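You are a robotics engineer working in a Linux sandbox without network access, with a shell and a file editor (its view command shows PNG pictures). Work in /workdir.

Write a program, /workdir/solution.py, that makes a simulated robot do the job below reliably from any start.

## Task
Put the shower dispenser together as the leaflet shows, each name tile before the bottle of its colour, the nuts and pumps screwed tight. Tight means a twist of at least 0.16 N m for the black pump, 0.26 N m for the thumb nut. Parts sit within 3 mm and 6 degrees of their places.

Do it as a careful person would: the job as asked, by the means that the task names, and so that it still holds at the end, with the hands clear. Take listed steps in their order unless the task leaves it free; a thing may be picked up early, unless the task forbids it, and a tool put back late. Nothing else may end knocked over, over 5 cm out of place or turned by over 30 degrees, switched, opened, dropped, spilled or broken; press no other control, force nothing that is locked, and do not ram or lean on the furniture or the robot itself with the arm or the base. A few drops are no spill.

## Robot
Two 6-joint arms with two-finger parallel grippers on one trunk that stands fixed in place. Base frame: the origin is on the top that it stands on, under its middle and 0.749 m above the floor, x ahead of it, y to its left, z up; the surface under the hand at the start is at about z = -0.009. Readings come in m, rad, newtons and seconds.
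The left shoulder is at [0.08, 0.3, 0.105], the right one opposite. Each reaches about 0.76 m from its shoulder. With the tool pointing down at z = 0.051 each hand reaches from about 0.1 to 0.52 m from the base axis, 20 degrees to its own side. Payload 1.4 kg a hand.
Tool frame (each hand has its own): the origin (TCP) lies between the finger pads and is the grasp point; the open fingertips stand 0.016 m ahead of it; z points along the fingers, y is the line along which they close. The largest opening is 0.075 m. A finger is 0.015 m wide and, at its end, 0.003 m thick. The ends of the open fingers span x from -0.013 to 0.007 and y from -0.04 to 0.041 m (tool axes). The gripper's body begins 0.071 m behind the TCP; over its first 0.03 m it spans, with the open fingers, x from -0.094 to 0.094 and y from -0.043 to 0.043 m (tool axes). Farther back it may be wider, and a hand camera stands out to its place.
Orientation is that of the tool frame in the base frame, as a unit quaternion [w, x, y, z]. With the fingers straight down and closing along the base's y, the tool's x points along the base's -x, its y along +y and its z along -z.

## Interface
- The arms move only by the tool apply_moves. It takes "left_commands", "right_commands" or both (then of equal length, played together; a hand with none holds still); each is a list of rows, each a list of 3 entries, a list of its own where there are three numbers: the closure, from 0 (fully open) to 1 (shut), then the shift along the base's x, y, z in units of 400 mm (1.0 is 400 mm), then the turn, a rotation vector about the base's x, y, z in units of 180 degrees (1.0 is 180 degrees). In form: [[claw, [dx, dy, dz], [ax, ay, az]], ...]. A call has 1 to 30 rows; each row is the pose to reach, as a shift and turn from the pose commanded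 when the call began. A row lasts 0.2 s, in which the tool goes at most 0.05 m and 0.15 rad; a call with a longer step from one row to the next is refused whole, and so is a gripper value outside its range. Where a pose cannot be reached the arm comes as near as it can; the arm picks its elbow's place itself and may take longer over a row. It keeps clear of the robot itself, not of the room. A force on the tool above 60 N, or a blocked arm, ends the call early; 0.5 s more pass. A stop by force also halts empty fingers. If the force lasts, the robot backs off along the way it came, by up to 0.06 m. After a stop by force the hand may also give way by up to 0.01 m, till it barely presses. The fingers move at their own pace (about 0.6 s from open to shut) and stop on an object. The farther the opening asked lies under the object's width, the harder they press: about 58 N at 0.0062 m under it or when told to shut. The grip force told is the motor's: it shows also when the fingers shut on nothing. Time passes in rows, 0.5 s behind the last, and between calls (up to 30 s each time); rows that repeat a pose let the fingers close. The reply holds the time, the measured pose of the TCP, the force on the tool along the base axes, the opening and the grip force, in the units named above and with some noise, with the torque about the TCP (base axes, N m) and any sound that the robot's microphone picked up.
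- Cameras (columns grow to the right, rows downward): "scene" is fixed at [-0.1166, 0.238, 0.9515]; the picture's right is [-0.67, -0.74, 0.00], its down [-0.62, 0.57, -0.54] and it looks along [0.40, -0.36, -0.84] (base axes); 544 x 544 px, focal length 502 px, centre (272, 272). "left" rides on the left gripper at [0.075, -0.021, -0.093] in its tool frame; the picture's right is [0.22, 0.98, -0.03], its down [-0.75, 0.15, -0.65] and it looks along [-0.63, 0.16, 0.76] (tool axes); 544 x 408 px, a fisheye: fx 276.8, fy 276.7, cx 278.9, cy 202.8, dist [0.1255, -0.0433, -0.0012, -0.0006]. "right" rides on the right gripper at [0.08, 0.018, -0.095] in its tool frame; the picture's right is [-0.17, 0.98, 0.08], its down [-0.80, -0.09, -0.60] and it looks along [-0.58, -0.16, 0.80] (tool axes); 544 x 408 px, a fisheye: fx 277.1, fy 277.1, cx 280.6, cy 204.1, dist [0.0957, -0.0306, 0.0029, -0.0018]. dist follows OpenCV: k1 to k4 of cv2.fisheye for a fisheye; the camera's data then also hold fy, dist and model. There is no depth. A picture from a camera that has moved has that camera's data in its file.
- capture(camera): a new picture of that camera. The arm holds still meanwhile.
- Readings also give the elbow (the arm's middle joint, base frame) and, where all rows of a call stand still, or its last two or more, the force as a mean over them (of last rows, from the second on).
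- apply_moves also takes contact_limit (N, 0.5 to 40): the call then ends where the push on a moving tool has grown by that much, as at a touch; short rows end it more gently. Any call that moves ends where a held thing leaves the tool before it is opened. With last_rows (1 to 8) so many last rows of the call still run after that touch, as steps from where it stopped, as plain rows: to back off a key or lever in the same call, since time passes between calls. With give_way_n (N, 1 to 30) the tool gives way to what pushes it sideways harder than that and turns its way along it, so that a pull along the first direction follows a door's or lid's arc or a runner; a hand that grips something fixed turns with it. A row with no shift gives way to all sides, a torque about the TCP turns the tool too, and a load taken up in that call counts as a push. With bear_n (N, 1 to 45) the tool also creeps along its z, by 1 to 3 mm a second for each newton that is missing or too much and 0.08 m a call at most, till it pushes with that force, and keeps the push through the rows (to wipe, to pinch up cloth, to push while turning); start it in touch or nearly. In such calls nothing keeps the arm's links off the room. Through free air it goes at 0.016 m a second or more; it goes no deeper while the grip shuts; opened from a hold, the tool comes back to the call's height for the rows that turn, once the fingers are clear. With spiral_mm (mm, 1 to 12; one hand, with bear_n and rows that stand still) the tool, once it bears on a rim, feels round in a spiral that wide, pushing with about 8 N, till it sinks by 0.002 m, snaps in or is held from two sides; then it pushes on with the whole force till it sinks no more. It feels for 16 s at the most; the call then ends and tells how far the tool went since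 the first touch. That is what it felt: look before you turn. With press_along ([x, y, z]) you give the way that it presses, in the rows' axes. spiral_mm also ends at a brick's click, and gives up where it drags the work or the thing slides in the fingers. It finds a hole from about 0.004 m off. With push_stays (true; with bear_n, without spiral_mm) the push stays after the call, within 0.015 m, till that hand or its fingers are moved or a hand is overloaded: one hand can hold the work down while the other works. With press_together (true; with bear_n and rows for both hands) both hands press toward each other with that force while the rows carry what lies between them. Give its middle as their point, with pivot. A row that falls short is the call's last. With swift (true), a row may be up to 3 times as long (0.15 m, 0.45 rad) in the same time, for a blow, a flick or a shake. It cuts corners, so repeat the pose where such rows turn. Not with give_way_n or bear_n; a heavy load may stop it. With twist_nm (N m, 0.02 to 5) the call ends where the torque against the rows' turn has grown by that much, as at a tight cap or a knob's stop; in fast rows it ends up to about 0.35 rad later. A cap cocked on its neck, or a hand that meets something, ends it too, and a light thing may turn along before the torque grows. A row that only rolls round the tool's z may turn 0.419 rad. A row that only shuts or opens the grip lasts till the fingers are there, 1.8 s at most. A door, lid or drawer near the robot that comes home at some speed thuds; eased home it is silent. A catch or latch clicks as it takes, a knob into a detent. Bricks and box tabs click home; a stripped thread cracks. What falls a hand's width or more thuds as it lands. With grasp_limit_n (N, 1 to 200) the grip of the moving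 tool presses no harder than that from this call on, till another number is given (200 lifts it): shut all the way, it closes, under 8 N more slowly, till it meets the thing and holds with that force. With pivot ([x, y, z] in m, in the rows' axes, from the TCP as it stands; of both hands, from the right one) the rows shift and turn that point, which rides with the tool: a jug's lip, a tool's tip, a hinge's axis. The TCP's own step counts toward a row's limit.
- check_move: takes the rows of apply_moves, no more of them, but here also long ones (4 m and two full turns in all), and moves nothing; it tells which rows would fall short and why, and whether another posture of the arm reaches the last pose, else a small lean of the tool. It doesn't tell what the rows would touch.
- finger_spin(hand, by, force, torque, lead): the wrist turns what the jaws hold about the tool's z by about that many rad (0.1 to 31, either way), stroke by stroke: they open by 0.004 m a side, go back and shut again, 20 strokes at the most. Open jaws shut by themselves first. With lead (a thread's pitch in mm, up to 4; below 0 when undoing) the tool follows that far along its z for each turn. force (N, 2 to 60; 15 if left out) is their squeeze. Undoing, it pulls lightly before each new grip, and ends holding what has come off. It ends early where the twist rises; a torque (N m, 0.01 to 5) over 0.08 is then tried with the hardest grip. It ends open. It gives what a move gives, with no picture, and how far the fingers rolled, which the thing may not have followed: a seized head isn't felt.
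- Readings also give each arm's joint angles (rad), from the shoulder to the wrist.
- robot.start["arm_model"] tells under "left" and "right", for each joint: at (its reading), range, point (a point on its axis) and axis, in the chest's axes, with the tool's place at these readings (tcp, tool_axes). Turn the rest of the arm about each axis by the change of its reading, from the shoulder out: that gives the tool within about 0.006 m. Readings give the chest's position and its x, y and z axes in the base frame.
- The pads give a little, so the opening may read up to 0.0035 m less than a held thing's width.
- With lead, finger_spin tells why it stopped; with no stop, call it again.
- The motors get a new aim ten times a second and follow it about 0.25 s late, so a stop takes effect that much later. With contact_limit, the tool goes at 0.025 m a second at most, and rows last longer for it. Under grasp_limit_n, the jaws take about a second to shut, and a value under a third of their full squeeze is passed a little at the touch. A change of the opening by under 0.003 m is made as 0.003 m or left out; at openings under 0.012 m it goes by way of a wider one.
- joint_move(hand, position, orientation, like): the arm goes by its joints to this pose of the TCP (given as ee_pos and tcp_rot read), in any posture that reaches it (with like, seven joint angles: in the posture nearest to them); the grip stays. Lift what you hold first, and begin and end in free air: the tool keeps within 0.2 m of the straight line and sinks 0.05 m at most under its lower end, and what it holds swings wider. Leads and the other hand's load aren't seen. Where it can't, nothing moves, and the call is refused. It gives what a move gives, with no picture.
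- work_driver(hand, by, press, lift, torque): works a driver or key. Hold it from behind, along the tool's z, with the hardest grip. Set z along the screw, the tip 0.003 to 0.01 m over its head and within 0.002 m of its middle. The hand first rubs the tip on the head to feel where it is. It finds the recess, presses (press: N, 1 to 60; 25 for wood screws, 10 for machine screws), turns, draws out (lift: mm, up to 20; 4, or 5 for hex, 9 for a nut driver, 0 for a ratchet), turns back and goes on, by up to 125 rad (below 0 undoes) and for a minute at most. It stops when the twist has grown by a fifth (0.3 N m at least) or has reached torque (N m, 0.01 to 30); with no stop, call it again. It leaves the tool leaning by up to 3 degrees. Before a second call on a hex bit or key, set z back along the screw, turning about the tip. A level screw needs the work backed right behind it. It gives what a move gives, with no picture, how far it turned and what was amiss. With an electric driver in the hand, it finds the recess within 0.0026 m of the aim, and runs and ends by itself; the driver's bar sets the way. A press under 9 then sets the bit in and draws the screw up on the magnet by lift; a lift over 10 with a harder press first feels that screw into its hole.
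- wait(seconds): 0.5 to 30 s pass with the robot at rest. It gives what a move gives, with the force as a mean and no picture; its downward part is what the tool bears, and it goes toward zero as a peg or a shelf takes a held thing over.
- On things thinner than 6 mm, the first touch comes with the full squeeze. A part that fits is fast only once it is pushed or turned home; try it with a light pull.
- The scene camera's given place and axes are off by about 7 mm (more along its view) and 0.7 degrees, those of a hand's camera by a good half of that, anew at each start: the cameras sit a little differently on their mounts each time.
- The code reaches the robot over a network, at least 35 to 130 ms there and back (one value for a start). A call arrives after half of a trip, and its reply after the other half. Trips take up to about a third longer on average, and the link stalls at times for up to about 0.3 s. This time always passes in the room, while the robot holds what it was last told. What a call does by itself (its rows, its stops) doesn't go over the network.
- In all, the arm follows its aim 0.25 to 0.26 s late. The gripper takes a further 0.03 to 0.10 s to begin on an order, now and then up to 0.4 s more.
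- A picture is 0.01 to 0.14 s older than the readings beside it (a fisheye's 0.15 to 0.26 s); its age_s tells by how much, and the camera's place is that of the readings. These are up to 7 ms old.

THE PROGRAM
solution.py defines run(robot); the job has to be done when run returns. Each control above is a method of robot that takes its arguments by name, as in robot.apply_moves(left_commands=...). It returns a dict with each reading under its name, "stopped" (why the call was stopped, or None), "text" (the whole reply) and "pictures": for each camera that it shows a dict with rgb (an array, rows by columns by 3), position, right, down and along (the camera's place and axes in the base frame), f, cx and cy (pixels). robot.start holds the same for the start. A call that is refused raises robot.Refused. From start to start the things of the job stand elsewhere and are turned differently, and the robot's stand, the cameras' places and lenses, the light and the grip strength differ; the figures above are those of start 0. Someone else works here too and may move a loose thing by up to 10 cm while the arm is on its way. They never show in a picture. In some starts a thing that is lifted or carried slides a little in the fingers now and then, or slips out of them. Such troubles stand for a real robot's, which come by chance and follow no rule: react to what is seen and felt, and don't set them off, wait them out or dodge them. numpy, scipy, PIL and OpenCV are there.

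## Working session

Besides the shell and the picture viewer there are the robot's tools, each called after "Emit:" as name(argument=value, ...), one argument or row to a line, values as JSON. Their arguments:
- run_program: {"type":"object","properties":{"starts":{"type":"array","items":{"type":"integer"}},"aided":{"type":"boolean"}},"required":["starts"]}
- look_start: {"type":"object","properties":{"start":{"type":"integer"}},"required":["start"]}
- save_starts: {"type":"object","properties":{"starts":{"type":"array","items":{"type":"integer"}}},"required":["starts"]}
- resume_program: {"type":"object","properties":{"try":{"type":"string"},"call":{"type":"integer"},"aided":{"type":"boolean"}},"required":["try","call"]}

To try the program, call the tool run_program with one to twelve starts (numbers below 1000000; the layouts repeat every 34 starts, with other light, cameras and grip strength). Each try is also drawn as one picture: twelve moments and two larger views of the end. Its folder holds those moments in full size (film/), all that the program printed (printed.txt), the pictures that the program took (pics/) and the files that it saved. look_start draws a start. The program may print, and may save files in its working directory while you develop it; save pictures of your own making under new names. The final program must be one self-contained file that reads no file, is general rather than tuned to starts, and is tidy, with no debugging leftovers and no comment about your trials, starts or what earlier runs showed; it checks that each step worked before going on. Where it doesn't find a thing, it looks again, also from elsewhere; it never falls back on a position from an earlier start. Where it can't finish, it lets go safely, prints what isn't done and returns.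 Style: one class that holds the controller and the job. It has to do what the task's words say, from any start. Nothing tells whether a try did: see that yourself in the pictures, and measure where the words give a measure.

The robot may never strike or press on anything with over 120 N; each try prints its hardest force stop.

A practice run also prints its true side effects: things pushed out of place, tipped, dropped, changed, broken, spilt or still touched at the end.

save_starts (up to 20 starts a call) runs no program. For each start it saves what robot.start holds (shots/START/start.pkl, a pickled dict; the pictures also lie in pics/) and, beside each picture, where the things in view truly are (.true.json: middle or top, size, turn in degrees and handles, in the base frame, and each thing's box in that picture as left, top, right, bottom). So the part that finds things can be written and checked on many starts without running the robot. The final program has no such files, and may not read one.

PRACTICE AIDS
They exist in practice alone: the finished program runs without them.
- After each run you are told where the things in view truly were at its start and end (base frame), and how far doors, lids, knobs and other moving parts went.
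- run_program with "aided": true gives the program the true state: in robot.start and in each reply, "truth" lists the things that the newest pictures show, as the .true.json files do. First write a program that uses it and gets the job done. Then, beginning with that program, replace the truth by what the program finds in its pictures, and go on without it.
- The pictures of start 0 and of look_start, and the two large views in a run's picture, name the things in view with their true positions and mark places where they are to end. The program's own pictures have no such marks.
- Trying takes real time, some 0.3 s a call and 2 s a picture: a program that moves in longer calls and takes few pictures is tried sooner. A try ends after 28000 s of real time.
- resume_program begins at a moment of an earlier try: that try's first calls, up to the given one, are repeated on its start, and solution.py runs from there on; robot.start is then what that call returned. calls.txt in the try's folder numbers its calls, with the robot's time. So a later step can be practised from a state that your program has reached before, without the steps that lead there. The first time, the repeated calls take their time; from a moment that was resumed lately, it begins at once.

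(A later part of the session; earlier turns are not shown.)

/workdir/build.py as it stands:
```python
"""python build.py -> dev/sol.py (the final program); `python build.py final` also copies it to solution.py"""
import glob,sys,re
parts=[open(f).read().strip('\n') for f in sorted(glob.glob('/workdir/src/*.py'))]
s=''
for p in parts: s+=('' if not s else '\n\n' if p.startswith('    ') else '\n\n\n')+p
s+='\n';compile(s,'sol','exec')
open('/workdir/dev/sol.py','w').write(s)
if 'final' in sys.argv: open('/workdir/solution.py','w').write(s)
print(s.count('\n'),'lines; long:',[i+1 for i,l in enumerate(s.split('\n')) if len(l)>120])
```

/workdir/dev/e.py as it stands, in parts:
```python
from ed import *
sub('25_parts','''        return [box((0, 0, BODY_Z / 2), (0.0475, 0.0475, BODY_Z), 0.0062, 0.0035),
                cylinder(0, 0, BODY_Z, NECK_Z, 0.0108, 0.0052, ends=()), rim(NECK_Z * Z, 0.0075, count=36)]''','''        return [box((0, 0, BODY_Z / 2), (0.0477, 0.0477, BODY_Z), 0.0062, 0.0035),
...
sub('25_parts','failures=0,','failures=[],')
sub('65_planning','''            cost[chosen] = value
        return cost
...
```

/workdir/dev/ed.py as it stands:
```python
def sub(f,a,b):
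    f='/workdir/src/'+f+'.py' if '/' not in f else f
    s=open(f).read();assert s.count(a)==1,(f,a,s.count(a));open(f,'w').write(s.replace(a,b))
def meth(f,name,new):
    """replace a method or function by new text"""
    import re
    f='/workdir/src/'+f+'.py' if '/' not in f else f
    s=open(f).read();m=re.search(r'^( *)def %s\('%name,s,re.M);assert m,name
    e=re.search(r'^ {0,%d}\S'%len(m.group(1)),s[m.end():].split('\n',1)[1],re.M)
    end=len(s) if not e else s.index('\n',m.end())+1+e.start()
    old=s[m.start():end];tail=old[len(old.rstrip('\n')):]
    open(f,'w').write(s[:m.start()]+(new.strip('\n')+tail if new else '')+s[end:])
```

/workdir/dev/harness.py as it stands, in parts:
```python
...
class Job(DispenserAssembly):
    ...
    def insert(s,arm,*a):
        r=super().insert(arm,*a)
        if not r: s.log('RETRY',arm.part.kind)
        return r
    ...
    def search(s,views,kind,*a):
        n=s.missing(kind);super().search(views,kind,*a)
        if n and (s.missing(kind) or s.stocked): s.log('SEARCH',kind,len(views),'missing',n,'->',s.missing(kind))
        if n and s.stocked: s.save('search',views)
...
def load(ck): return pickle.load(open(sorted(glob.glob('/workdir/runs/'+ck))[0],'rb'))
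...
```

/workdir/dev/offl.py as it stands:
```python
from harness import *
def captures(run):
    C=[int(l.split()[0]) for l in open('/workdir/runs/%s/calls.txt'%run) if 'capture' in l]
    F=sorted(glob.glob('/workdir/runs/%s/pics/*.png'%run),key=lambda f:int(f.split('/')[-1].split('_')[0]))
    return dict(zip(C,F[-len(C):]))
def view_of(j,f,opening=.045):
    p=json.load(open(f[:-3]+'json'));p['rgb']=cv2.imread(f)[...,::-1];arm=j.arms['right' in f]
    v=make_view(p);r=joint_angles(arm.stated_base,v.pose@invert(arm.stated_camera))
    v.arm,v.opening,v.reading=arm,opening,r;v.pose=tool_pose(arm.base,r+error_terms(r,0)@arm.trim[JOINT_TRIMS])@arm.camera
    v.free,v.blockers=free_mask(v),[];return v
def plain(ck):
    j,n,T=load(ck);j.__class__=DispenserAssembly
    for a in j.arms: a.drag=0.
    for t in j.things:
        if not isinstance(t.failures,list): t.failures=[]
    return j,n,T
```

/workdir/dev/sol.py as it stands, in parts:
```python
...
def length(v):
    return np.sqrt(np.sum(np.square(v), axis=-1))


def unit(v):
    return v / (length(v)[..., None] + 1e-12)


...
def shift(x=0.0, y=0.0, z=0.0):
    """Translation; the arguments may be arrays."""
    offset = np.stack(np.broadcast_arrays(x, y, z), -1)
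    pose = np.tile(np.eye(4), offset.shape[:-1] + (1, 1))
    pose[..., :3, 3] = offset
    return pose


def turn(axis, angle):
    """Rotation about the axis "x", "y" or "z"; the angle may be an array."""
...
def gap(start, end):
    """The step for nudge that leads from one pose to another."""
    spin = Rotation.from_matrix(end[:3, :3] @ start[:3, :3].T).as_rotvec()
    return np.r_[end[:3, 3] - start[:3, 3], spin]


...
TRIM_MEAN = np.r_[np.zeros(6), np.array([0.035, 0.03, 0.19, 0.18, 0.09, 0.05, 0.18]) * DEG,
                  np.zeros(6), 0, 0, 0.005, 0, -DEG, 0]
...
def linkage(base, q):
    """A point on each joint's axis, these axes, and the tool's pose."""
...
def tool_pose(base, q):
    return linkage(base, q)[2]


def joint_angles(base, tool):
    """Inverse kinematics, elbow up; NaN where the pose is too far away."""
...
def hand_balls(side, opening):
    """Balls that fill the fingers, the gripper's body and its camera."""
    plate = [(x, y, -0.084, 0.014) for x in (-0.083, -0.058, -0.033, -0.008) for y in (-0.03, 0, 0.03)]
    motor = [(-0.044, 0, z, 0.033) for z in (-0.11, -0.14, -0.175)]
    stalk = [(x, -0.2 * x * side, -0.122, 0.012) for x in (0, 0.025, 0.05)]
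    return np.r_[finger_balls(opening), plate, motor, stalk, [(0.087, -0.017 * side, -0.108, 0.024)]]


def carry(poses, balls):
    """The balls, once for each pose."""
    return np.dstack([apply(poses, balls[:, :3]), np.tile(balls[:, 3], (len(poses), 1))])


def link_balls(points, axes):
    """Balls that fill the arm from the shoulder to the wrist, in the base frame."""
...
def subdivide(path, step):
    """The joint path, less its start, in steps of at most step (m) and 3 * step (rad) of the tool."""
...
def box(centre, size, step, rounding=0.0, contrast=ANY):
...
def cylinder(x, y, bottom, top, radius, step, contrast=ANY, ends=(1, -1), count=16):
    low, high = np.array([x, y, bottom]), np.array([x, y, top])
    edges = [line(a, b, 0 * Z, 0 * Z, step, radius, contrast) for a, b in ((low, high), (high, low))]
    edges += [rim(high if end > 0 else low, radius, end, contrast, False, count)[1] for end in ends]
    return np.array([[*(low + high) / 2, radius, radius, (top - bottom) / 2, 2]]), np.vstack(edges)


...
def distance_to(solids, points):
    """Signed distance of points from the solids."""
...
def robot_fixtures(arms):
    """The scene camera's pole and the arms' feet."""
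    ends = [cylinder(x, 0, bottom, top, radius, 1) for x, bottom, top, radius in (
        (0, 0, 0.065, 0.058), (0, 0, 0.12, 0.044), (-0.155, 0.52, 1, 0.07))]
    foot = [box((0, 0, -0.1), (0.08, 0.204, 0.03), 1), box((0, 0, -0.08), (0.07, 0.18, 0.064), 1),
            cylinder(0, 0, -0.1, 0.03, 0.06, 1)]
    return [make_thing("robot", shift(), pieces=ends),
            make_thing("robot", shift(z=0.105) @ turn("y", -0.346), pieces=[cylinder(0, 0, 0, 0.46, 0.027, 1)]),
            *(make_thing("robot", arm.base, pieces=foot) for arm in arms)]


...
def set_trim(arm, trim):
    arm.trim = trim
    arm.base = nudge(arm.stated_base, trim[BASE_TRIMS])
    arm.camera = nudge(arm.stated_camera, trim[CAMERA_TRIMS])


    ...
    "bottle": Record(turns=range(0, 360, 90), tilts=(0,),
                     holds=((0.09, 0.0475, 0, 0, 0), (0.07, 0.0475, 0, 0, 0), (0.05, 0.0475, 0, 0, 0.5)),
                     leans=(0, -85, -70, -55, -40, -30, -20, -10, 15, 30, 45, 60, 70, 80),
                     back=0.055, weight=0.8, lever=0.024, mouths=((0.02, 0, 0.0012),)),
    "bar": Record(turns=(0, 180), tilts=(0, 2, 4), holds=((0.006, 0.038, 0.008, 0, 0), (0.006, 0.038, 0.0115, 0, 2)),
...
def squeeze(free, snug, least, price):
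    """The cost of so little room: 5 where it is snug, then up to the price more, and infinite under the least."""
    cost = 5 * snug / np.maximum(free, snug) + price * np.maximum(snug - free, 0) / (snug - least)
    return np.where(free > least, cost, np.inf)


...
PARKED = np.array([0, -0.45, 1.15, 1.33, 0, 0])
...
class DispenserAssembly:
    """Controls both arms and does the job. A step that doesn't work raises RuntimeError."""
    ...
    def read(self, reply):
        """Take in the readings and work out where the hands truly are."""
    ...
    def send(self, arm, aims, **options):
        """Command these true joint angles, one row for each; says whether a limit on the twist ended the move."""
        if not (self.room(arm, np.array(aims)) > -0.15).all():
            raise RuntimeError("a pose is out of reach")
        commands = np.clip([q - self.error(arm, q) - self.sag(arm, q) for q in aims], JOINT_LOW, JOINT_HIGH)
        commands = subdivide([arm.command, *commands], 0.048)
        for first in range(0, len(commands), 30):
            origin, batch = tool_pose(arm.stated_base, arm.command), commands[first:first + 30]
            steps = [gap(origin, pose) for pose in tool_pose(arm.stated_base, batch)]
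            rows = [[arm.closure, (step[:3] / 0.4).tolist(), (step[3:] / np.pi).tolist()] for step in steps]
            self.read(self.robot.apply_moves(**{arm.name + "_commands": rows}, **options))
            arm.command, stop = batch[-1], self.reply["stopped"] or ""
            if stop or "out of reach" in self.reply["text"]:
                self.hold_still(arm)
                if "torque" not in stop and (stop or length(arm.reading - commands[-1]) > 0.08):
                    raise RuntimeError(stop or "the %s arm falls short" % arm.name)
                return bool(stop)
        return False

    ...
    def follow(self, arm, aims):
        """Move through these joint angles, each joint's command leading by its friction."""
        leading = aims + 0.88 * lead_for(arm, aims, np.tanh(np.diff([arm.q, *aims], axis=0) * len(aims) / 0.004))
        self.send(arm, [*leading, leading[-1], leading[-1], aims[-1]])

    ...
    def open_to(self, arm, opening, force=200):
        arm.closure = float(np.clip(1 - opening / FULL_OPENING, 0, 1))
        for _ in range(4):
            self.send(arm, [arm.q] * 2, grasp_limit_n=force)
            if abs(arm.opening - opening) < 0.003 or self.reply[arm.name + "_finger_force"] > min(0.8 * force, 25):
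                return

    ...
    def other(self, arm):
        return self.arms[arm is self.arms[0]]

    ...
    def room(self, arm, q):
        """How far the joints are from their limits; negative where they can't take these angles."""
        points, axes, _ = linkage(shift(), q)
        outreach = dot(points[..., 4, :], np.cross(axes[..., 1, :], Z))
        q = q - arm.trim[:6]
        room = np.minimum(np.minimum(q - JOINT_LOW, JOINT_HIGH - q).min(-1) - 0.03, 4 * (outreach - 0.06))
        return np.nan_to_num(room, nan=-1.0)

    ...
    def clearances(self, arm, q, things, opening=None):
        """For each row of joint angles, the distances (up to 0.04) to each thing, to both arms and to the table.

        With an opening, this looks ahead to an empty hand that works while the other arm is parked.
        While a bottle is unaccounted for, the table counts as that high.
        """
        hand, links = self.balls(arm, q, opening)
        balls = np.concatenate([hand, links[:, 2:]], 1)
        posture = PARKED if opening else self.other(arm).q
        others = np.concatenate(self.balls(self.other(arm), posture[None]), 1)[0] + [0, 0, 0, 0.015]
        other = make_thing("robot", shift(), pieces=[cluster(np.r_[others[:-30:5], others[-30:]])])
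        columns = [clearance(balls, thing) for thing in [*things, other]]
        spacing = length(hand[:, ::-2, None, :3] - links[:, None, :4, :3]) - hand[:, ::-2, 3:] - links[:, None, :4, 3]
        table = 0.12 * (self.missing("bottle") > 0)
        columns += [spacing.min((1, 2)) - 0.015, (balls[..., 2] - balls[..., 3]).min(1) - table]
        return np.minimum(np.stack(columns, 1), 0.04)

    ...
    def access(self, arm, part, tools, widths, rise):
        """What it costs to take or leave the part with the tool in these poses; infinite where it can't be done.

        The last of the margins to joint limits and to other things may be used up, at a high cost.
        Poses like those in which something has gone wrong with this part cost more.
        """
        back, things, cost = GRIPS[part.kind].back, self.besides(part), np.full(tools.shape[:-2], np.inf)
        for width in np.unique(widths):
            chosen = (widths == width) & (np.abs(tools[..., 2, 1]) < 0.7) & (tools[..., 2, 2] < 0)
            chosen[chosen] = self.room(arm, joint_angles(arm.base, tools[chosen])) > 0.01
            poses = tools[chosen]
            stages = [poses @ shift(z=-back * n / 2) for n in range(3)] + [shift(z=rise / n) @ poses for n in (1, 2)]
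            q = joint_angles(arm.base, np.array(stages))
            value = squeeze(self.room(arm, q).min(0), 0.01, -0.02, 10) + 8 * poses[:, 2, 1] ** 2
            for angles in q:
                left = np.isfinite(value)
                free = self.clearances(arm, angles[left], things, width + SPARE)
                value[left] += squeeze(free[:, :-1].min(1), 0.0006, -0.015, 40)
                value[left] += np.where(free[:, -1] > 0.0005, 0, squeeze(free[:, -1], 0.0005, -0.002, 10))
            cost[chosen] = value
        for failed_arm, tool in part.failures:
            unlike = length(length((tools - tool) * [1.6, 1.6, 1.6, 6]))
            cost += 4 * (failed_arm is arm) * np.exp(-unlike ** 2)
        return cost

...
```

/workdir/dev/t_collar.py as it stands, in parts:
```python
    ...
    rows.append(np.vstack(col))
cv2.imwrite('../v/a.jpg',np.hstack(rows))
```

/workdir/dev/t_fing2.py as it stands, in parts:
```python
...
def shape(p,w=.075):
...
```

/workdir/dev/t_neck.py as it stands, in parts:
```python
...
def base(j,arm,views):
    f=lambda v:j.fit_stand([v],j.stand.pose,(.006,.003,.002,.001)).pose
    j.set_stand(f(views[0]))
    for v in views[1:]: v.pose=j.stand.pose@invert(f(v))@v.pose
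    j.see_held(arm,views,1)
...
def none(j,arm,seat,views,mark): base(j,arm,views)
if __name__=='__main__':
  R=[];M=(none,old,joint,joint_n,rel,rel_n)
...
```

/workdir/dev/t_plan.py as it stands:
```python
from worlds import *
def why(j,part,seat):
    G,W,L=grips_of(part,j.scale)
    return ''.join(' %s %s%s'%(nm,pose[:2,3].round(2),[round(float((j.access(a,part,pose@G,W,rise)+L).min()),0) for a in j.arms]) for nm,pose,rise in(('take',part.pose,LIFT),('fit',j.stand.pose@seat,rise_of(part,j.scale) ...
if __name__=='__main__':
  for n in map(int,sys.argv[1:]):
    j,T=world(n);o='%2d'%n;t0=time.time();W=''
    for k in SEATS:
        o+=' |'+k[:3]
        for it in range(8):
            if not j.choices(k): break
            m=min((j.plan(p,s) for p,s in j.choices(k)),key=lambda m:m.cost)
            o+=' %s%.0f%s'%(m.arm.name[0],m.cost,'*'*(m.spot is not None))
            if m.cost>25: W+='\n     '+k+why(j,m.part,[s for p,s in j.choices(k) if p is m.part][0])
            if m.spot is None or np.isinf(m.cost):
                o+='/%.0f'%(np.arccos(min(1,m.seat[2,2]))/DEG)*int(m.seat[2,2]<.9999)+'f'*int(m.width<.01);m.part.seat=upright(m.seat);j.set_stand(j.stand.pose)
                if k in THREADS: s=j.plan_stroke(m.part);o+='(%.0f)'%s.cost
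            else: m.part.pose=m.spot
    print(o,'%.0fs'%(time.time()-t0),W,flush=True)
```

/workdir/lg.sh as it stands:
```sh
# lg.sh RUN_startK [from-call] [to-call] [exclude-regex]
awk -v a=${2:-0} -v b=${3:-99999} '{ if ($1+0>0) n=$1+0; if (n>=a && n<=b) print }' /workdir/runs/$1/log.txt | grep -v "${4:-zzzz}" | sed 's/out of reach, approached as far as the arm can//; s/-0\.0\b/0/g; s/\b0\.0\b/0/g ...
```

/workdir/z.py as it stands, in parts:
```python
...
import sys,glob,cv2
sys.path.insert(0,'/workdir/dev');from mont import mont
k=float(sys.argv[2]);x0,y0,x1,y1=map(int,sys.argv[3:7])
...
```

View /workdir/runs/035_start4/film.png

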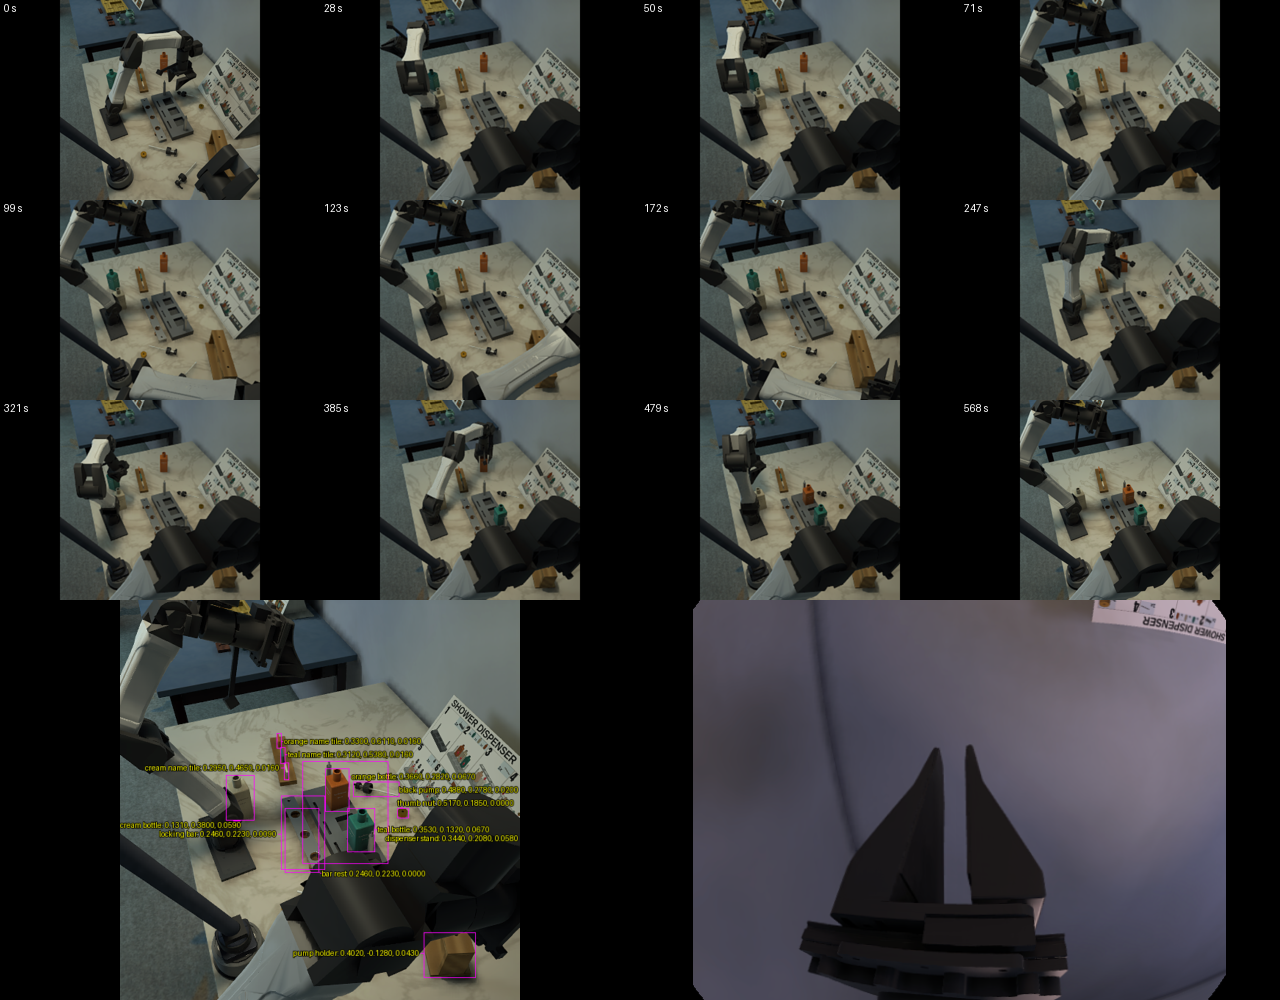

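```bash
cd /workdir && cp solution.py data/whole_quick.py && cat > solution.py <<'E'
import sys
sys.path.insert(0,'/workdir/dev')
from harness import *
def run(robot):
    j=DispenserAssembly(robot);rng=np.random.default_rng(int(abs(robot.start['left_ee_pos'][0])*1e4));D=[]
    j.missing=lambda k:0
    def rows(arm,qs):
        o=tool_pose(arm.stated_base,arm.command)
        return [[arm.closure,(s[:3]/.4).tolist(),(s[3:]/np.pi).tolist()] for s in (gap(o,p) for p in tool_pose(arm.stated_base,np.array(qs)))]
    for a in j.arms: set_trim(a,0*TRIM_MEAN+np.r_[np.zeros(10),1e-9,np.zeros(14)])
    j.read(j.reply);j.things=robot_fixtures(j.arms)
    for arm in j.arms:
        path=np.array([arm.q,arm.q,arm.q,PARKED]);path[1:3,1:4]=(0,1.3,1.45),PARKED[1:4];j.follow(arm,subdivide(path,.04))
    t0=time.time()
    for rep in range(6):
        arm=j.arms[rep%2];j.open_to(arm,(.06,.04,.02)[rep//2]);n=0
        while n<70:
            w=rng.random();base=arm.base if w<.7 else j.other(arm).base
            N=400;ang=rng.uniform(-1.9,1.9,N);r=rng.uniform(.06,.17,N)
            T=shift(base[0,3]+r*np.cos(ang),base[1,3]+r*np.sin(ang),rng.uniform(.01,.15,N))@turn('z',rng.uniform(0,6.3,N))@turn('y',np.pi+rng.uniform(-1,1,N))@turn('x',rng.normal(0,.15,N))
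            q=joint_angles(arm.base,T);ok=j.room(arm,q)>0;q,T=q[ok],T[ok]
            if not len(q): continue
            c=j.clearances(arm,q,j.things)[:,:-1].min(1);k=0
            for goal in T[(c<.01)&(c>-.012)]:
                d=unit(unit((goal[:3,3]-base[:3,3])*[1,1,0])+[0,0,rng.uniform(0,1.5)]+rng.normal(0,.3,3))
                P=joint_angles(arm.base,np.array([shift(*(d*x))@goal for x in np.linspace(.04,-.02,21)]))
                if (j.room(arm,P)<0).any() or j.clearances(arm,P[:1],j.things)[0,:-1].min()<.012: continue
                via=np.r_[P[0,0]*(1 if w<.7 else .6),.2,1.3,.8,P[0,4:]]
                path=np.r_[np.linspace(PARKED,via,5)[1:],np.linspace(via,P[0],7)[1:-1],P]
                try: D.append((arm.name,path,j.other(arm).reading,arm.opening,robot.check_move(**{arm.name+'_commands':rows(arm,path)})['text']))
                except robot.Refused as e: print(e)
                n+=1;k+=1
                if k>1: break
        pickle.dump((D,[a.stated_base for a in j.arms]),open('d.pkl','wb'))
    print(len(D),time.time()-t0)
E
sed -n 39,100p src/20_shapes.py
```

```text
def box(centre, size, step, rounding=0.0, contrast=ANY):
    half = np.array(size) / 2
    edges = []
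    for face, beyond in itertools.permutations([X, Y, Z, -X, -Y, -Z], 2):
        along = np.cross(face, beyond) * (half - rounding)
        if along.any():
            middle = centre + (face + beyond) * (half - rounding)
            edges.append(line(middle - along, middle + along, face, beyond, step, rounding, contrast))
    return np.array([[*centre, *half, 0]]), np.vstack(edges)


def cylinder(x, y, bottom, top, radius, step, contrast=ANY, ends=(1, -1), count=16):
    low, high = np.array([x, y, bottom]), np.array([x, y, top])
    edges = [line(a, b, 0 * Z, 0 * Z, step, radius, contrast) for a, b in ((low, high), (high, low))]
    edges += [rim(high if end > 0 else low, radius, end, contrast, False, count)[1] for end in ends]
    return np.array([[*(low + high) / 2, radius, radius, (top - bottom) / 2, 2]]), np.vstack(edges)


def cluster(balls):
    return np.c_[balls[:, [0, 1, 2, 3, 3, 3]], np.full(len(balls), 3)], np.zeros((0, 16))


def make_shape(pieces, scale=1.0):
    solids, edges = (np.vstack(rows) for rows in zip(*pieces))
    solids[:, :6] *= scale
    edges[:, [0, 1, 2, 12]] *= scale
    low, high = (solids[:, :3] - solids[:, 3:6]).min(0), (solids[:, :3] + solids[:, 3:6]).max(0)
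    return Record(solids=solids, edges=edges, low=low, high=high, centre=(low + high) / 2,
                  radius=length(high - low) / 2)


def moved(shape, offset):
    """The shape as a piece of a larger one."""
    return shape.solids + np.r_[offset, np.zeros(4)], shape.edges + np.r_[offset, np.zeros(13)]


def centre_of(thing):
    return thing.pose[:3, :3] @ thing.shape.centre + thing.pose[:3, 3]


def corners_of(thing):
    """The eight corners of each of the thing's solids."""
    signs = np.array(grid(*[(-1, 1)] * 3)).T
    return apply(thing.pose, thing.shape.solids[:, None, :3] + signs * thing.shape.solids[:, None, 3:6])


def distance_to(solids, points):
    """Signed distance of points from the solids."""
    nearest = np.full(len(points), np.inf)
    for solid in solids:
        outside, curved = np.abs(points - solid[:3]) - solid[3:6], int(solid[6])
        if curved:
            outside = np.c_[length(points[:, :curved] - solid[:curved]) - solid[3], outside[:, curved:]]
        nearest = np.minimum(nearest, length(np.maximum(outside, 0)) + np.minimum(outside.max(1), 0))
    return nearest


def clearance(balls, thing):
    """For each row of balls (x, y, z, radius), its distance from the thing, if that is under 0.04."""
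    shape, distance = thing.shape, np.full(balls.shape[:2], 0.04)
    local = (balls[..., :3] - thing.pose[:3, 3]) @ thing.pose[:3, :3]
    outside = np.abs(local - shape.centre) - (shape.high - shape.centre)
```

Emit:
run_program(
  starts=[4,33,1],
  aided=true,
)

```text
start 4: the program ran to its end; ended at 35 s after 428 calls; force stops 0; side effects: none; picture: runs/036_start4/film.png
truly, at the start (base frame, m): orange bottle middle [0.485, 0.574, 0.059], turned 154.0 degrees; orange name tile middle [0.33, 0.611, 0.016], turned 77.0 degrees; cream bottle middle [0.13, 0.378, 0.059], turned -178.0 degrees; cream name tile middle [0.295, 0.465, 0.016], turned 77.0 degrees; teal bottle middle [0.144, 0.548, 0.059], turned -144.0 degrees; teal name tile middle [0.312, 0.538, 0.016], turned 77.0 degrees; locking bar middle [0.246, 0.223, 0.009], turned 85.0 degrees; black pump middle [0.215, 0.039, 0.005], turned 48.0 degrees; black pump middle [0.488, 0.278, 0.02], turned 43.0 degrees; black pump middle [0.254, -0.115, 0.005], turned -69.0 degrees; thumb nut middle [0.125, 0.049, 0.0], turned -155.0 degrees; thumb nut middle [0.517, 0.185, 0.0], turned -7.0 degrees; dispenser stand middle [0.344, 0.208, 0.058], turned -95.0 degrees; pump holder middle [0.402, -0.128, 0.043], turned -113.0 degrees; bar rest middle [0.246, 0.223, 0.0], turned -94.0 degrees; tile holder middle [0.312, 0.538, 0.001], turned -103.0 degrees
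truly, at the end (base frame, m): orange bottle middle [0.485, 0.574, 0.059], turned 154.0 degrees; orange name tile middle [0.33, 0.611, 0.016], turned 77.0 degrees; cream bottle middle [0.13, 0.378, 0.059], turned -178.0 degrees; cream name tile middle [0.295, 0.465, 0.016], turned 77.0 degrees; teal bottle middle [0.144, 0.548, 0.059], turned -144.0 degrees; teal name tile middle [0.312, 0.538, 0.016], turned 77.0 degrees; locking bar middle [0.246, 0.223, 0.009], turned 85.0 degrees; black pump middle [0.215, 0.039, 0.005], turned 48.0 degrees; black pump middle [0.488, 0.278, 0.02], turned 43.0 degrees; thumb nut middle [0.517, 0.185, 0.0], turned -7.0 degrees; dispenser stand middle [0.344, 0.208, 0.058], turned -95.0 degrees; bar rest middle [0.246, 0.223, 0.0], turned -94.0 degrees; pump holder middle [0.402, -0.128, 0.043], turned -113.0 degrees
420 59.79799556732178

start 33: the program ran to its end; ended at 79 s after 428 calls; force stops 0; side effects: none; picture: runs/036_start33/film.png
truly, at the start (base frame, m): orange bottle middle [0.462, 0.389, 0.061], turned -168.0 degrees; orange name tile middle [0.293, 0.299, 0.016], turned 68.0 degrees; cream bottle middle [0.441, 0.226, 0.061], turned 138.0 degrees; cream name tile middle [0.352, 0.441, 0.016], turned 68.0 degrees; teal bottle middle [0.173, 0.326, 0.061], turned -163.0 degrees; teal name tile middle [0.322, 0.37, 0.016], turned 68.0 degrees; locking bar middle [0.174, 0.07, 0.01], turned 86.0 degrees; black pump middle [0.149, -0.111, 0.009], turned -47.0 degrees; black pump middle [0.456, -0.225, 0.005], turned -123.0 degrees; black pump middle [0.2, -0.326, 0.005], turned 11.0 degrees; thumb nut middle [0.205, -0.174, 0.001], turned 151.0 degrees; pump holder middle [0.324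, -0.311, 0.044], turned -75.0 degrees; tile holder middle [0.322, 0.37, 0.001], turned -112.0 degrees; dispenser stand middle [0.327, 0.033, 0.06], turned -93.0 degrees; bar rest middle [0.176, 0.073, 0.0], turned -91.0 degrees; leaflet middle [0.631, 0.027, 0.133], turned -93.0 degrees
truly, at the end (base frame, m): orange bottle middle [0.462, 0.389, 0.061], turned -168.0 degrees; orange name tile middle [0.293, 0.299, 0.016], turned 68.0 degrees; cream bottle middle [0.441, 0.226, 0.061], turned 138.0 degrees; cream name tile middle [0.352, 0.441, 0.016], turned 68.0 degrees; teal bottle middle [0.173, 0.326, 0.061], turned -163.0 degrees; teal name tile middle [0.322, 0.37, 0.016], turned 68.0 degrees; locking bar middle [0.174, 0.07, 0.01], turned 86.0 degrees; black pump middle [0.149, -0.111, 0.009], turned -47.0 degrees; black pump middle [0.456, -0.225, 0.005], turned -123.0 degrees; black pump middle [0.2, -0.326, 0.005], turned 11.0 degrees; thumb nut middle [0.205, -0.174, 0.001], turned 151.0 degrees; pump holder middle [0.324, -0.311, 0.044], turned -75.0 degrees; tile holder middle [0.322, 0.37, 0.001], turned -112.0 degrees
420 78.04805302619934

start 1: the program ran to its end; ended at 80 s after 430 calls; force stops 0; side effects: none; picture: runs/036_start1/film.png
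truly, at the start (base frame, m): orange bottle middle [0.548, 0.301, 0.058], turned 127.0 degrees; orange name tile middle [0.304, 0.329, 0.014], turned 58.0 degrees; cream bottle middle [0.407, -0.017, 0.058], turned 25.0 degrees; cream name tile middle [0.264, 0.264, 0.014], turned 58.0 degrees; teal bottle middle [0.153, 0.199, 0.058], turned 147.0 degrees; teal name tile middle [0.345, 0.393, 0.014], turned 58.0 degrees; locking bar middle [0.145, -0.005, 0.008], turned 84.0 degrees; black pump middle [0.293, -0.344, 0.013], turned -178.0 degrees; black pump middle [0.34, -0.464, 0.013], turned -91.0 degrees; black pump middle [0.187, -0.368, 0.018], turned -75.0 degrees; thumb nut middle [0.152, -0.327, -0.002], turned 18.0 degrees; thumb nut middle [0.539, -0.293, -0.002], turned -42.0 degrees; pump holder middle [0.295, -0.285, 0.041], turned -57.0 degrees; tile holder middle [0.304, 0.329, -0.001], turned -122.0 degrees; dispenser stand middle [0.281, 0.005, 0.057], turned -96.0 degrees; leaflet middle [0.616, -0.016, 0.116], turned -91.0 degrees
truly, at the end (base frame, m): orange bottle middle [0.548, 0.301, 0.058], turned 127.0 degrees; orange name tile middle [0.304, 0.329, 0.014], turned 58.0 degrees; cream bottle middle [0.407, -0.017, 0.058], turned 25.0 degrees; cream name tile middle [0.264, 0.264, 0.014], turned 58.0 degrees; teal bottle middle [0.153, 0.199, 0.058], turned 147.0 degrees; teal name tile middle [0.345, 0.393, 0.014], turned 58.0 degrees; locking bar middle [0.145, -0.005, 0.008], turned 84.0 degrees; black pump middle [0.293, -0.344, 0.013], turned -178.0 degrees; black pump middle [0.34, -0.464, 0.013], turned -91.0 degrees; black pump middle [0.187, -0.368, 0.018], turned -75.0 degrees; thumb nut middle [0.152, -0.327, -0.002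], turned 18.0 degrees; thumb nut middle [0.539, -0.293, -0.002], turned -42.0 degrees; pump holder middle [0.295, -0.285, 0.041], turned -57.0 degrees; tile holder middle [0.304, 0.329, -0.001], turned -122.0 degrees
422 80.10343098640442
```

```bash
cd /workdir && cp data/whole_quick.py solution.py
cd dev && cat > t_guard2.py <<'E'
from offl import *
import re
np.set_printoptions(precision=3,suppress=True,linewidth=200)
def probes():
    R=[]
    for f in glob.glob('/workdir/runs/036*/d.pkl'):
        D,B=pickle.load(open(f,'rb'))
        for name,path,qo,op,txt in D:
            m=re.search(r'row ([\d, ]+) \(row \d+: ([^;]*)',txt);bad=[int(x)-1 for x in m[1].split(',')] if m else []
            if m and 'body' not in m[2]: continue
            if any(b<9 for b in bad): continue
            R.append(Record(side=1 if name=='left' else -1,path=path[9:],op=op,first=min(bad)-9 if bad else 21,bases=B))
    return R
def ballsof(r,q):
    p,a,t=linkage(r.bases[r.side<0],q);return carry(t,hand_balls(r.side,r.op)),link_balls(p,a)
if __name__=='__main__':
    R=probes();print(len(R),np.bincount([r.first for r in R]),R[0].bases[0][:3,3],R[0].bases[1][:3,3])
    # free space map: all balls of passing rows, in the frame of the nearest base
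    P=[];U=[]
    for r in R:
        if not r.first: continue
        q=r.path[:r.first];h,l=ballsof(r,q)
        for b in r.bases:
            x=h.reshape(-1,4)-np.r_[b[:3,3],0];P.append(x[length(x[:,:2])<.2])
        F=r.bases[r.side<0]@turn('z',q[:,0])@shift(.02)@turn('y',q[:,1])
        U.append(np.dstack([np.einsum('nij,nbi->nbj',F[:,:3,:3],h[...,:3]-F[:,None,:3,3]),h[...,3]]).reshape(-1,4))
    P=np.vstack(P);U=np.vstack(U);P[:,1]=np.abs(P[:,1]);ims=[]
    def cut(P,z,lab):
        im=np.zeros((300,300,3),np.uint8);S=P[np.abs(P[:,2]-z)<P[:,3]+.002]
        for x,y,zz,rad in S: cv2.circle(im,(int(x*2000),int(abs(y)*2000)),int(2000*np.sqrt(max(rad**2-(zz-z)**2,1e-6))),(120,120,120),-1)
        for k in range(0,300,40): im[k]=im[:,k]=(0,120,0)
        cv2.putText(im,lab%z,(150,290),0,.5,(0,255,255));return im
    ims=[cut(P,z,'base z %.3f') for z in(-.1,-.085,-.07,-.055,-.045,-.035,-.02,0,.02,.04)]+[cut(U,z,'arm z %.3f') for z in(.03,.06,.1,.14,.18)]
    cv2.imwrite('../v/a.jpg',np.vstack([np.hstack(ims[i:i+5]) for i in(0,5,10)]))
E
python t_guard2.py
```

```text
1064 [ 10   0   1  10   5  14  14  21  28  27  35  37  25  39  36  47  59  55  57  57  32 455] [0.06  0.3   0.105] [ 0.06  -0.3    0.105]
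```

View /workdir/v/a.jpg

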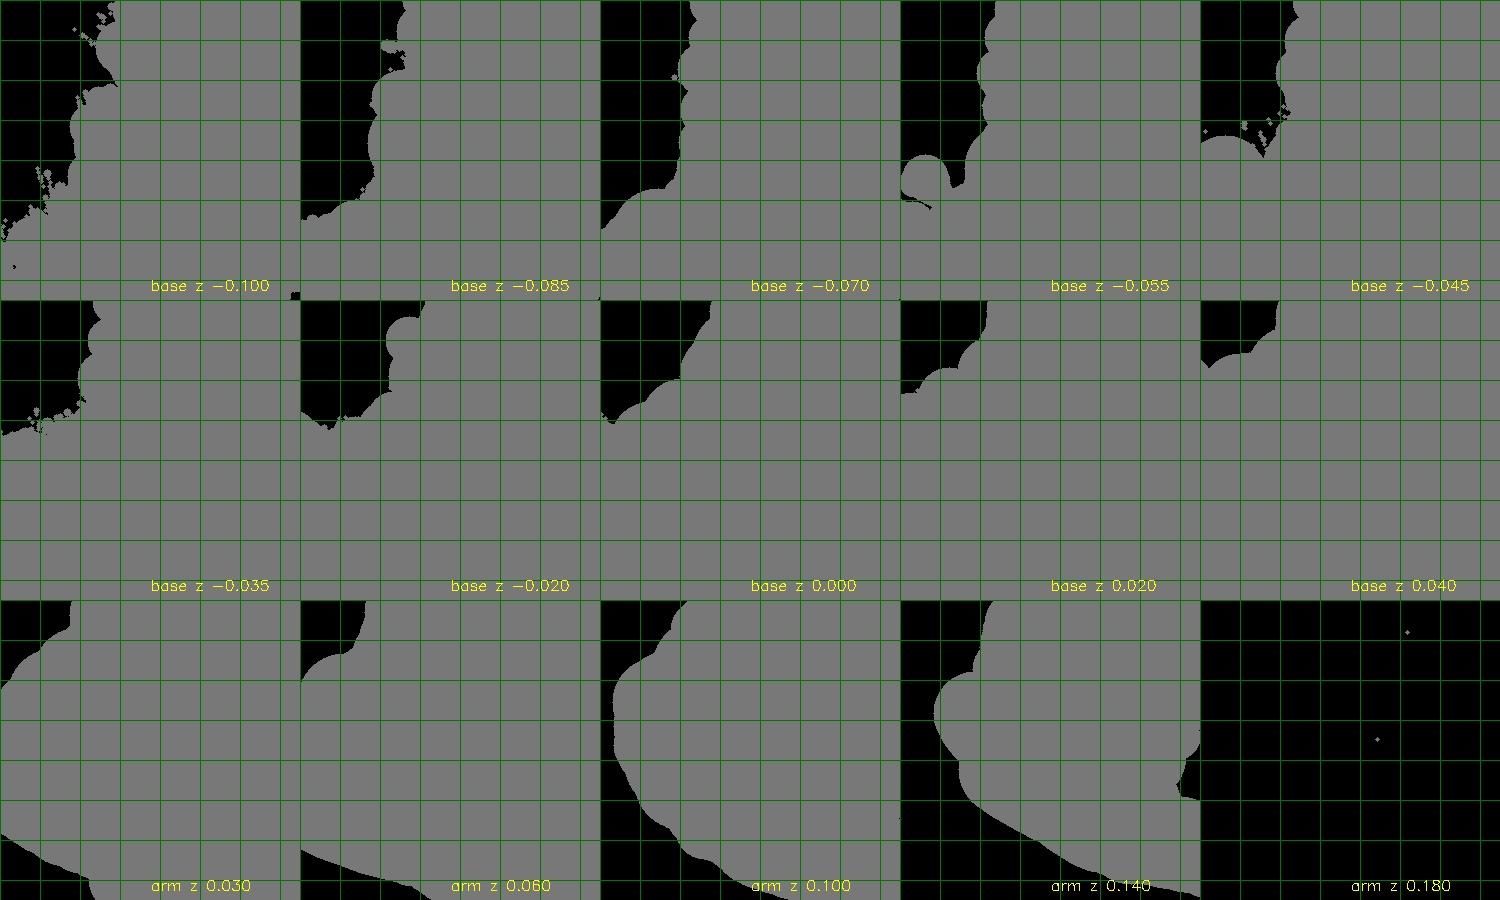

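```bash
cd /workdir/dev && cat > t_guard3.py <<'E'
from t_guard2 import *
from scipy.optimize import least_squares
R=[r for r in probes() if r.first]
Q=np.array([(r.path[r.first-1]+r.path[min(r.first,20)])/2 for r in R]);hit=np.array([r.first<21 for r in R])
H=[];L=[];own=[]
for r,q in zip(R,Q):
    h,l=ballsof(r,q[None]);b=min(r.bases,key=lambda b:length(h[0,0,:3]-b[:3,3]));o=np.r_[b[:3,3],0];H.append(h[0]-o);L.append(l[0]-o);own.append(b is r.bases[r.side<0])
H=np.array(H);L=np.array(L);own=np.array(own);P=H[...,:3].reshape(-1,3)
def dists(p):
    S=[(0,0,-.2,p[0],p[1],.2+p[2],0),(0,0,-.2,p[3],p[4],.2+p[5],0),(0,0,-.2,p[6],p[6],.2+p[7],2),(0,0,-.2,p[9],p[10],.2+p[11],0)]
    d=[distance_to(np.array([s]),P).reshape(H.shape[:2]) for s in S]
    a,b=L[:,0,:3],L[:,4,:3];u=unit(b-a);t=np.clip(dot(H[...,:3]-a[:,None],u[:,None]),0,.264)
    d.append(length(H[...,:3]-a[:,None]-t[...,None]*u[:,None])-p[8])
    e=np.r_[p[12:35],p[12:35],p[35:]] if len(p)>12 else 0
    return np.array(d)-H[...,3]-e
def res(p):
    d=dists(p).min((0,2));return np.r_[np.where(hit,d,np.minimum(d,0)),.5*p[12:]]/.002
p=np.array([.042,.105,-.085,.042,.09,-.05,.05,.03,.04,.045,.065,-.02])
for extra in (0,42):
    p=least_squares(res,np.r_[p,np.zeros(extra)],loss='soft_l1',x_scale=.003,diff_step=None,max_nfev=40).x;r=res(p)[:len(R)]*2
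    print(p[:12]*1e3,'\n',np.round(p[12:]*1e3).astype(int));print('hit pct',np.percentile(r[hit],[1,5,25,50,75,95,99]),'pass',np.percentile(r[~hit],[1,5]))
    d=dists(p)
    for k in range(5):
        m=hit&(d.min(2).argmin(0)==k);print(k,m.sum(),np.percentile(r[m],[5,50,95]) if m.any() else '',np.bincount(d[k][m].argmin(1),minlength=65)[[0,23,64]])
E
python t_guard3.py
```

```text
[  18.673  108.691  -48.814   37.4     93.349  -47.434   37.765 -121.967   42.553   37.312   52.378   -8.341] 
 []
hit pct [-10.228  -6.282  -1.271   0.653   2.857   6.402   8.552] pass [-10.957  -7.649]
0 177 [-5.241  0.05   4.322] [3 6 7]
1 217 [-6.282  0.258  6.179] [ 8 13  9]
2 0  [0 0 0]
3 16 [-2.384  0.477  4.357] [1 0 3]
4 189 [-7.711  2.68   7.03 ] [ 0  0 33]
[  18.624  108.487  -48.188   38.035   92.533  -47.383   55.635 -130.002   45.918   38.001   49.952    1.362] 
 [ -1   0   1   2   0  -1  -2   1   2   1   0   1   0  -3   1  -1  -4   0  -1  -3  -4   0   8  -6   0  -8  -3   0  -2   0   0   0  -2   0  -2  -2  -3   0   0   0   0 -11]
hit pct [-5.763 -4.174 -1.211  0.206  1.522  4.278  6.54 ] pass [-3.845 -1.77 ]
0 182 [-3.712  0.096  3.171] [2 5 5]
1 209 [-4.334  0.141  5.001] [4 3 6]
2 0  [0 0 0]
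3 6 [-1.628  0.56   2.617] [0 0 0]
4 202 [-4.305  0.367  4.281] [ 0  0 26]
```

```bash
cd /workdir/dev && python - <<'E'
from ed import *
sub('25_parts','''    foot = [box((0, 0, -0.1), (0.08, 0.204, 0.03), 1), box((0, 0, -0.08), (0.07, 0.18, 0.064), 1),
            cylinder(0, 0, -0.1, 0.03, 0.06, 1)]
''','''    foot = [box((0, 0, -0.08), size, 1) for size in ((0.04, 0.22, 0.07), (0.08, 0.19, 0.07), (0.08, 0.104, 0.17))]
''')
sub('55_paths',"spacing.min((1, 2)) - 0.015","spacing.min((1, 2)) - 0.005")
sub('45_grips','''holds=((0.09, 0.0475, 0, 0, 0), (0.07, 0.0475, 0, 0, 0), (0.05, 0.0475, 0, 0, 0.5)),
                     leans=(0, -85, -70, -55, -40, -30, -20, -10, 15, 30, 45, 60, 70, 80),
                     back=0.055,''','''holds=((0.09, 0.0475, 0, 0, 0), (0.07, 0.0475, 0, 0, 0), (0.05, 0.0475, 0, 0, 0.5),
                            (0.092, 0.0475, 0.012, 0, 3), *((0.12, 0.022, 0.007, around, 8) for around in (0, 30, 60))),
                     leans=(0, -85, -70, -55, -40, -30, -20, -10, 10, 20, 30, 45, 60, 70, 80),
                     back=0.045,''')
sub('65_planning','''                value[left] += squeeze(free[:, :-1].min(1), 0.0006, -0.015, 40)
                value[left] += np.where(free[:, -1] > 0.0005, 0, squeeze(free[:, -1], 0.0005, -0.002, 10))
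''','''                value[left] += squeeze(free[:, :-1].min(1), 0.0006, -0.015, 40) + squeeze(free[:, -1], 4e-4, -0.002, 10)
''')
E
cd ..; python build.py; cd dev; cat t_why.py; python t_plan.py 4 33 16 1
```

```text
1839 lines; long: []
from worlds import *
def detail(j,part,pose,rise,top=5):
    G,W,L=grips_of(part,j.scale);back=GRIPS[part.kind].back;R=[];things=j.besides(part);names=[t.kind for t in things]+['other','own','table']
    for arm in j.arms:
        for w,a in np.argwhere(np.isfinite(L)):
            P=pose@G[w,a]
            if abs(P[2,1])>.7 or P[2,2]>0: continue
            st=np.array([P@shift(z=-back*n/2) for n in range(3)]+[shift(z=rise/n)@P for n in(1,2)]);q=joint_angles(arm.base,st);room=j.room(arm,q)
            if room.min()<-.3: continue
            c=j.clearances(arm,q,things,W[w,a]+SPARE);s,k=np.unravel_index(c.argmin(),c.shape)
            R.append((min(room.min()/6,c.min()),'%s way%d lean%.0f turn%d room %.3f@%d q%s clear %.1f %s@%d'%(arm.name[0],w,np.arctan2(-(turn('z',-GRIPS[part.kind].turns[a]*DEG)@G[w,a])[0,2],-G[w,a][2,2])/DEG,a,room.min(),room.argmin(),q[room.argmin()].round(2),c.min()*1e3,names[k],s)))
    for _,x in sorted(R,reverse=True)[:top]: print('   ',x)
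def fill(j,*kinds):
    for k in kinds:
        for p,s in zip(j.all_of(k),SEATS[k]): p.seat=j.scaled(*s)
    j.set_stand(j.stand.pose)
if __name__=='__main__':
    for n in(10,19):
        j,T=world(n);fill(j,'bottle');p=j.all_of('bar')[0];print(n,'bar fit',j.scale,j.arms[0].trim[:6]/DEG,j.arms[0].base[:3,3]);detail(j,p,j.stand.pose@j.scaled(*SEATS['bar'][0]),rise_of(p,j.scale))
    j,T=world(16);fill(j,'bottle');p=j.all_of('bar')[0];print(16,'bar take',yaw_of(p.pose)/DEG);detail(j,p,p.pose,LIFT)
    j,T=world(33);p=min(j.all_of('bottle'),key=lambda p:length(p.pose[:2,3]-[.17,.33]));print(33,'bottle take',p.pose[:2,3],j.arms[0].base[:3,3]);detail(j,p,p.pose,LIFT)
    j,T=world(12);p=min(j.all_of('tile'),key=lambda p:length(p.pose[:2,3]-[.16,.34]));print(12,'tile take',p.pose[:2,3],yaw_of(p.pose)/DEG,j.arms[0].base[:3,3]);detail(j,p,p.pose,LIFT)
    for n,c in((25,(.57,-.11)),(28,(.55,-.46)),(6,(.43,.12))):
        j,T=world(n);fill(j,'bottle','bar','nut');p=min(j.all_of('pump'),key=lambda p:length(p.pose[:2,3]-c));print(n,'pump take',(invert((j.all_of('pump holder')[0] if n>6 else j.stand).pose)@p.pose)[:3].T.round(3).tolist());detail(j,p,p.pose,LIFT)
 4 |bot l2 l2 l6 |bar l7 |nut l4(6) l4(6) |pum r4(5) l4(6) l17* l5(11) |til l3 l3 l9/3 16s 
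33 |bot l2 l2 l12* r2 |bar l7 |nut r3(6) l5(6) |pum r4(6) l8(6) r9* r4(6) |til l3 l3 l7* l2 21s 
16 |bot l2 l2 l2 |bar l9 |nut l4(6) l6(6) |pum l4(7) r12* r4(6) r18* r4(17) |til l3 l3 l4 20s 
 1 |bot r2 l2 r3 |bar l6 |nut r3(6) r14* l3(6) |pum r10* r4(6) r15* r4(6) r17* r4(7) |til l3 l3 l6 47s 
```

```bash
cd /workdir && python - <<'E'
import cv2,numpy as np
F=['035_start3/o_1045_refit0','035_start16/o_1443_refit0','035_start16/o_1466_held','035_start16/o_1534_side']
import glob
F+= [f[5:-4] for f in sorted(glob.glob('runs/035_start3/o_11[1-3]*'))][:4]
I=[cv2.resize(cv2.imread('runs/%s.jpg'%f)[130:400,270:570],None,fx=1.3,fy=1.3) for f in F]
cv2.imwrite('v/a.jpg',np.vstack([np.hstack(I[:4]),np.hstack(I[4:8])]));print(F)
E
./lg.sh 035_start3 1110 1260 'stand\|held\|settle'
```

```text
['035_start3/o_1045_refit0', '035_start16/o_1443_refit0', '035_start16/o_1466_held', '035_start16/o_1534_side', '035_start3/o_1114_refit0', '035_start3/o_1119_held', '035_start3/o_1132_refit0', '035_start3/o_1138_held']
1110 t2362 SEATED teal tile (1 1) foot 17 yaw 0 tilt 0 want foot 17
1110 t2362 TAKE tile left cost 6.0 lean 25 w48 [0.221 0.274 0.008] spot [0.396 0.103]
1114 t2374 refit1 tile 0.65 [-1.0 0.3 0.1 | 0 0 0.6] true off 4 tilt 0/1
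1116 t2378 width 47.2 of 48.2
1128 t2403 refit3 tile 0.71 [0.5 2.0 0.7 | -0.1 0.1 0.2] true off 3 tilt 0/0
1128 t2403 refit3 tile 0.72 [-0.1 0 0.3 | -0.1 0.1 0.2] true off 3 tilt 0/0
1128 t2403 TAKE tile left cost 1.9 lean -45 w48 [0.397 0.105 0.001] 
1132 t2413 refit1 tile 0.66 [0 -0.6 -1.0 | 0 0 -3.2] true off 4 tilt 0/0
1134 t2417 width 47.5 of 48.2
1138 t2428 OVER kin 25.1 [2.4 1.1 26.6 | -0.3 -0.7 0.3] orange tile (3 1) foot 42 yaw 4 tilt 0
1140 t2430 OVER kin 18.6 [1.5 1.3 18.0 | -0.3 -0.3 0.9] orange tile (2 0) foot 34 yaw 4 tilt 1
1144 t2435 OVER kin 10.4 [0.3 -0.4 10.8 | -2.2 1.5 -0.4] orange tile (1 0) foot 27 yaw 3 tilt 2
1157 t2455 OVER kin 12.1 [5.6 6.6 12.2 | -0.1 -0.1 0.2] orange tile (6 5) foot 29 yaw 3 tilt 0
1170 t2474 OVER kin 12.8 [1.6 -0.1 11.7 | -2.2 -0.6 0.7] orange tile (2 -1) foot 29 yaw 4 tilt 1
1183 t2493 OVER kin 11.2 [0.2 0.9 11.7 | -2.3 0.1 0.1] orange tile (1 0) foot 29 yaw 3 tilt 1
1196 t2512 OVER kin 11.1 [1.2 -0.8 12.5 | -3.4 -0.2 0.4] orange tile (1 0) foot 28 yaw 4 tilt 1
1209 t2532 OVER kin 13.1 [5.3 6.6 12.7 | -0.9 -1.1 0.8] orange tile (6 6) foot 29 yaw 4 tilt 1
1221 t2550 OVER kin 11.8 [0.6 0.3 11.9 | -0.4 0.5 0.7] orange tile (1 -1) foot 28 yaw 3 tilt 1
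1226 t2557 OVER kin 12.5 [1.2 -0.4 11.4 | -0.9 0 0.5] orange tile (1 -1) foot 28 yaw 3 tilt 1
1227 t2560 PECK tile mouth 12.6 8 False
1227 t2560 RETRY tile
1231 t2564 OVER kin 26.8 [2.0 1.0 27.0 | -0.1 -0.7 0.6] orange tile (2 -1) foot 43 yaw 3 tilt 1
1233 t2566 OVER kin 17.5 [0.5 0.4 17.3 | -0.4 0.7 0.7] orange tile (1 -1) foot 33 yaw 3 tilt 1
1245 t2583 OVER kin 10.3 [0.7 -0.1 10.5 | -1.3 1.4 0.1] orange tile (1 -1) foot 27 yaw 3 tilt 2
1259 t2604 OVER kin 4.3 [0.5 0 4.1 | -1.3 1.5 -0.7] orange tile (1 -1) foot 20 yaw 2 tilt 2
1259 t2604 PECK tile mouth 12.6 2 True
```

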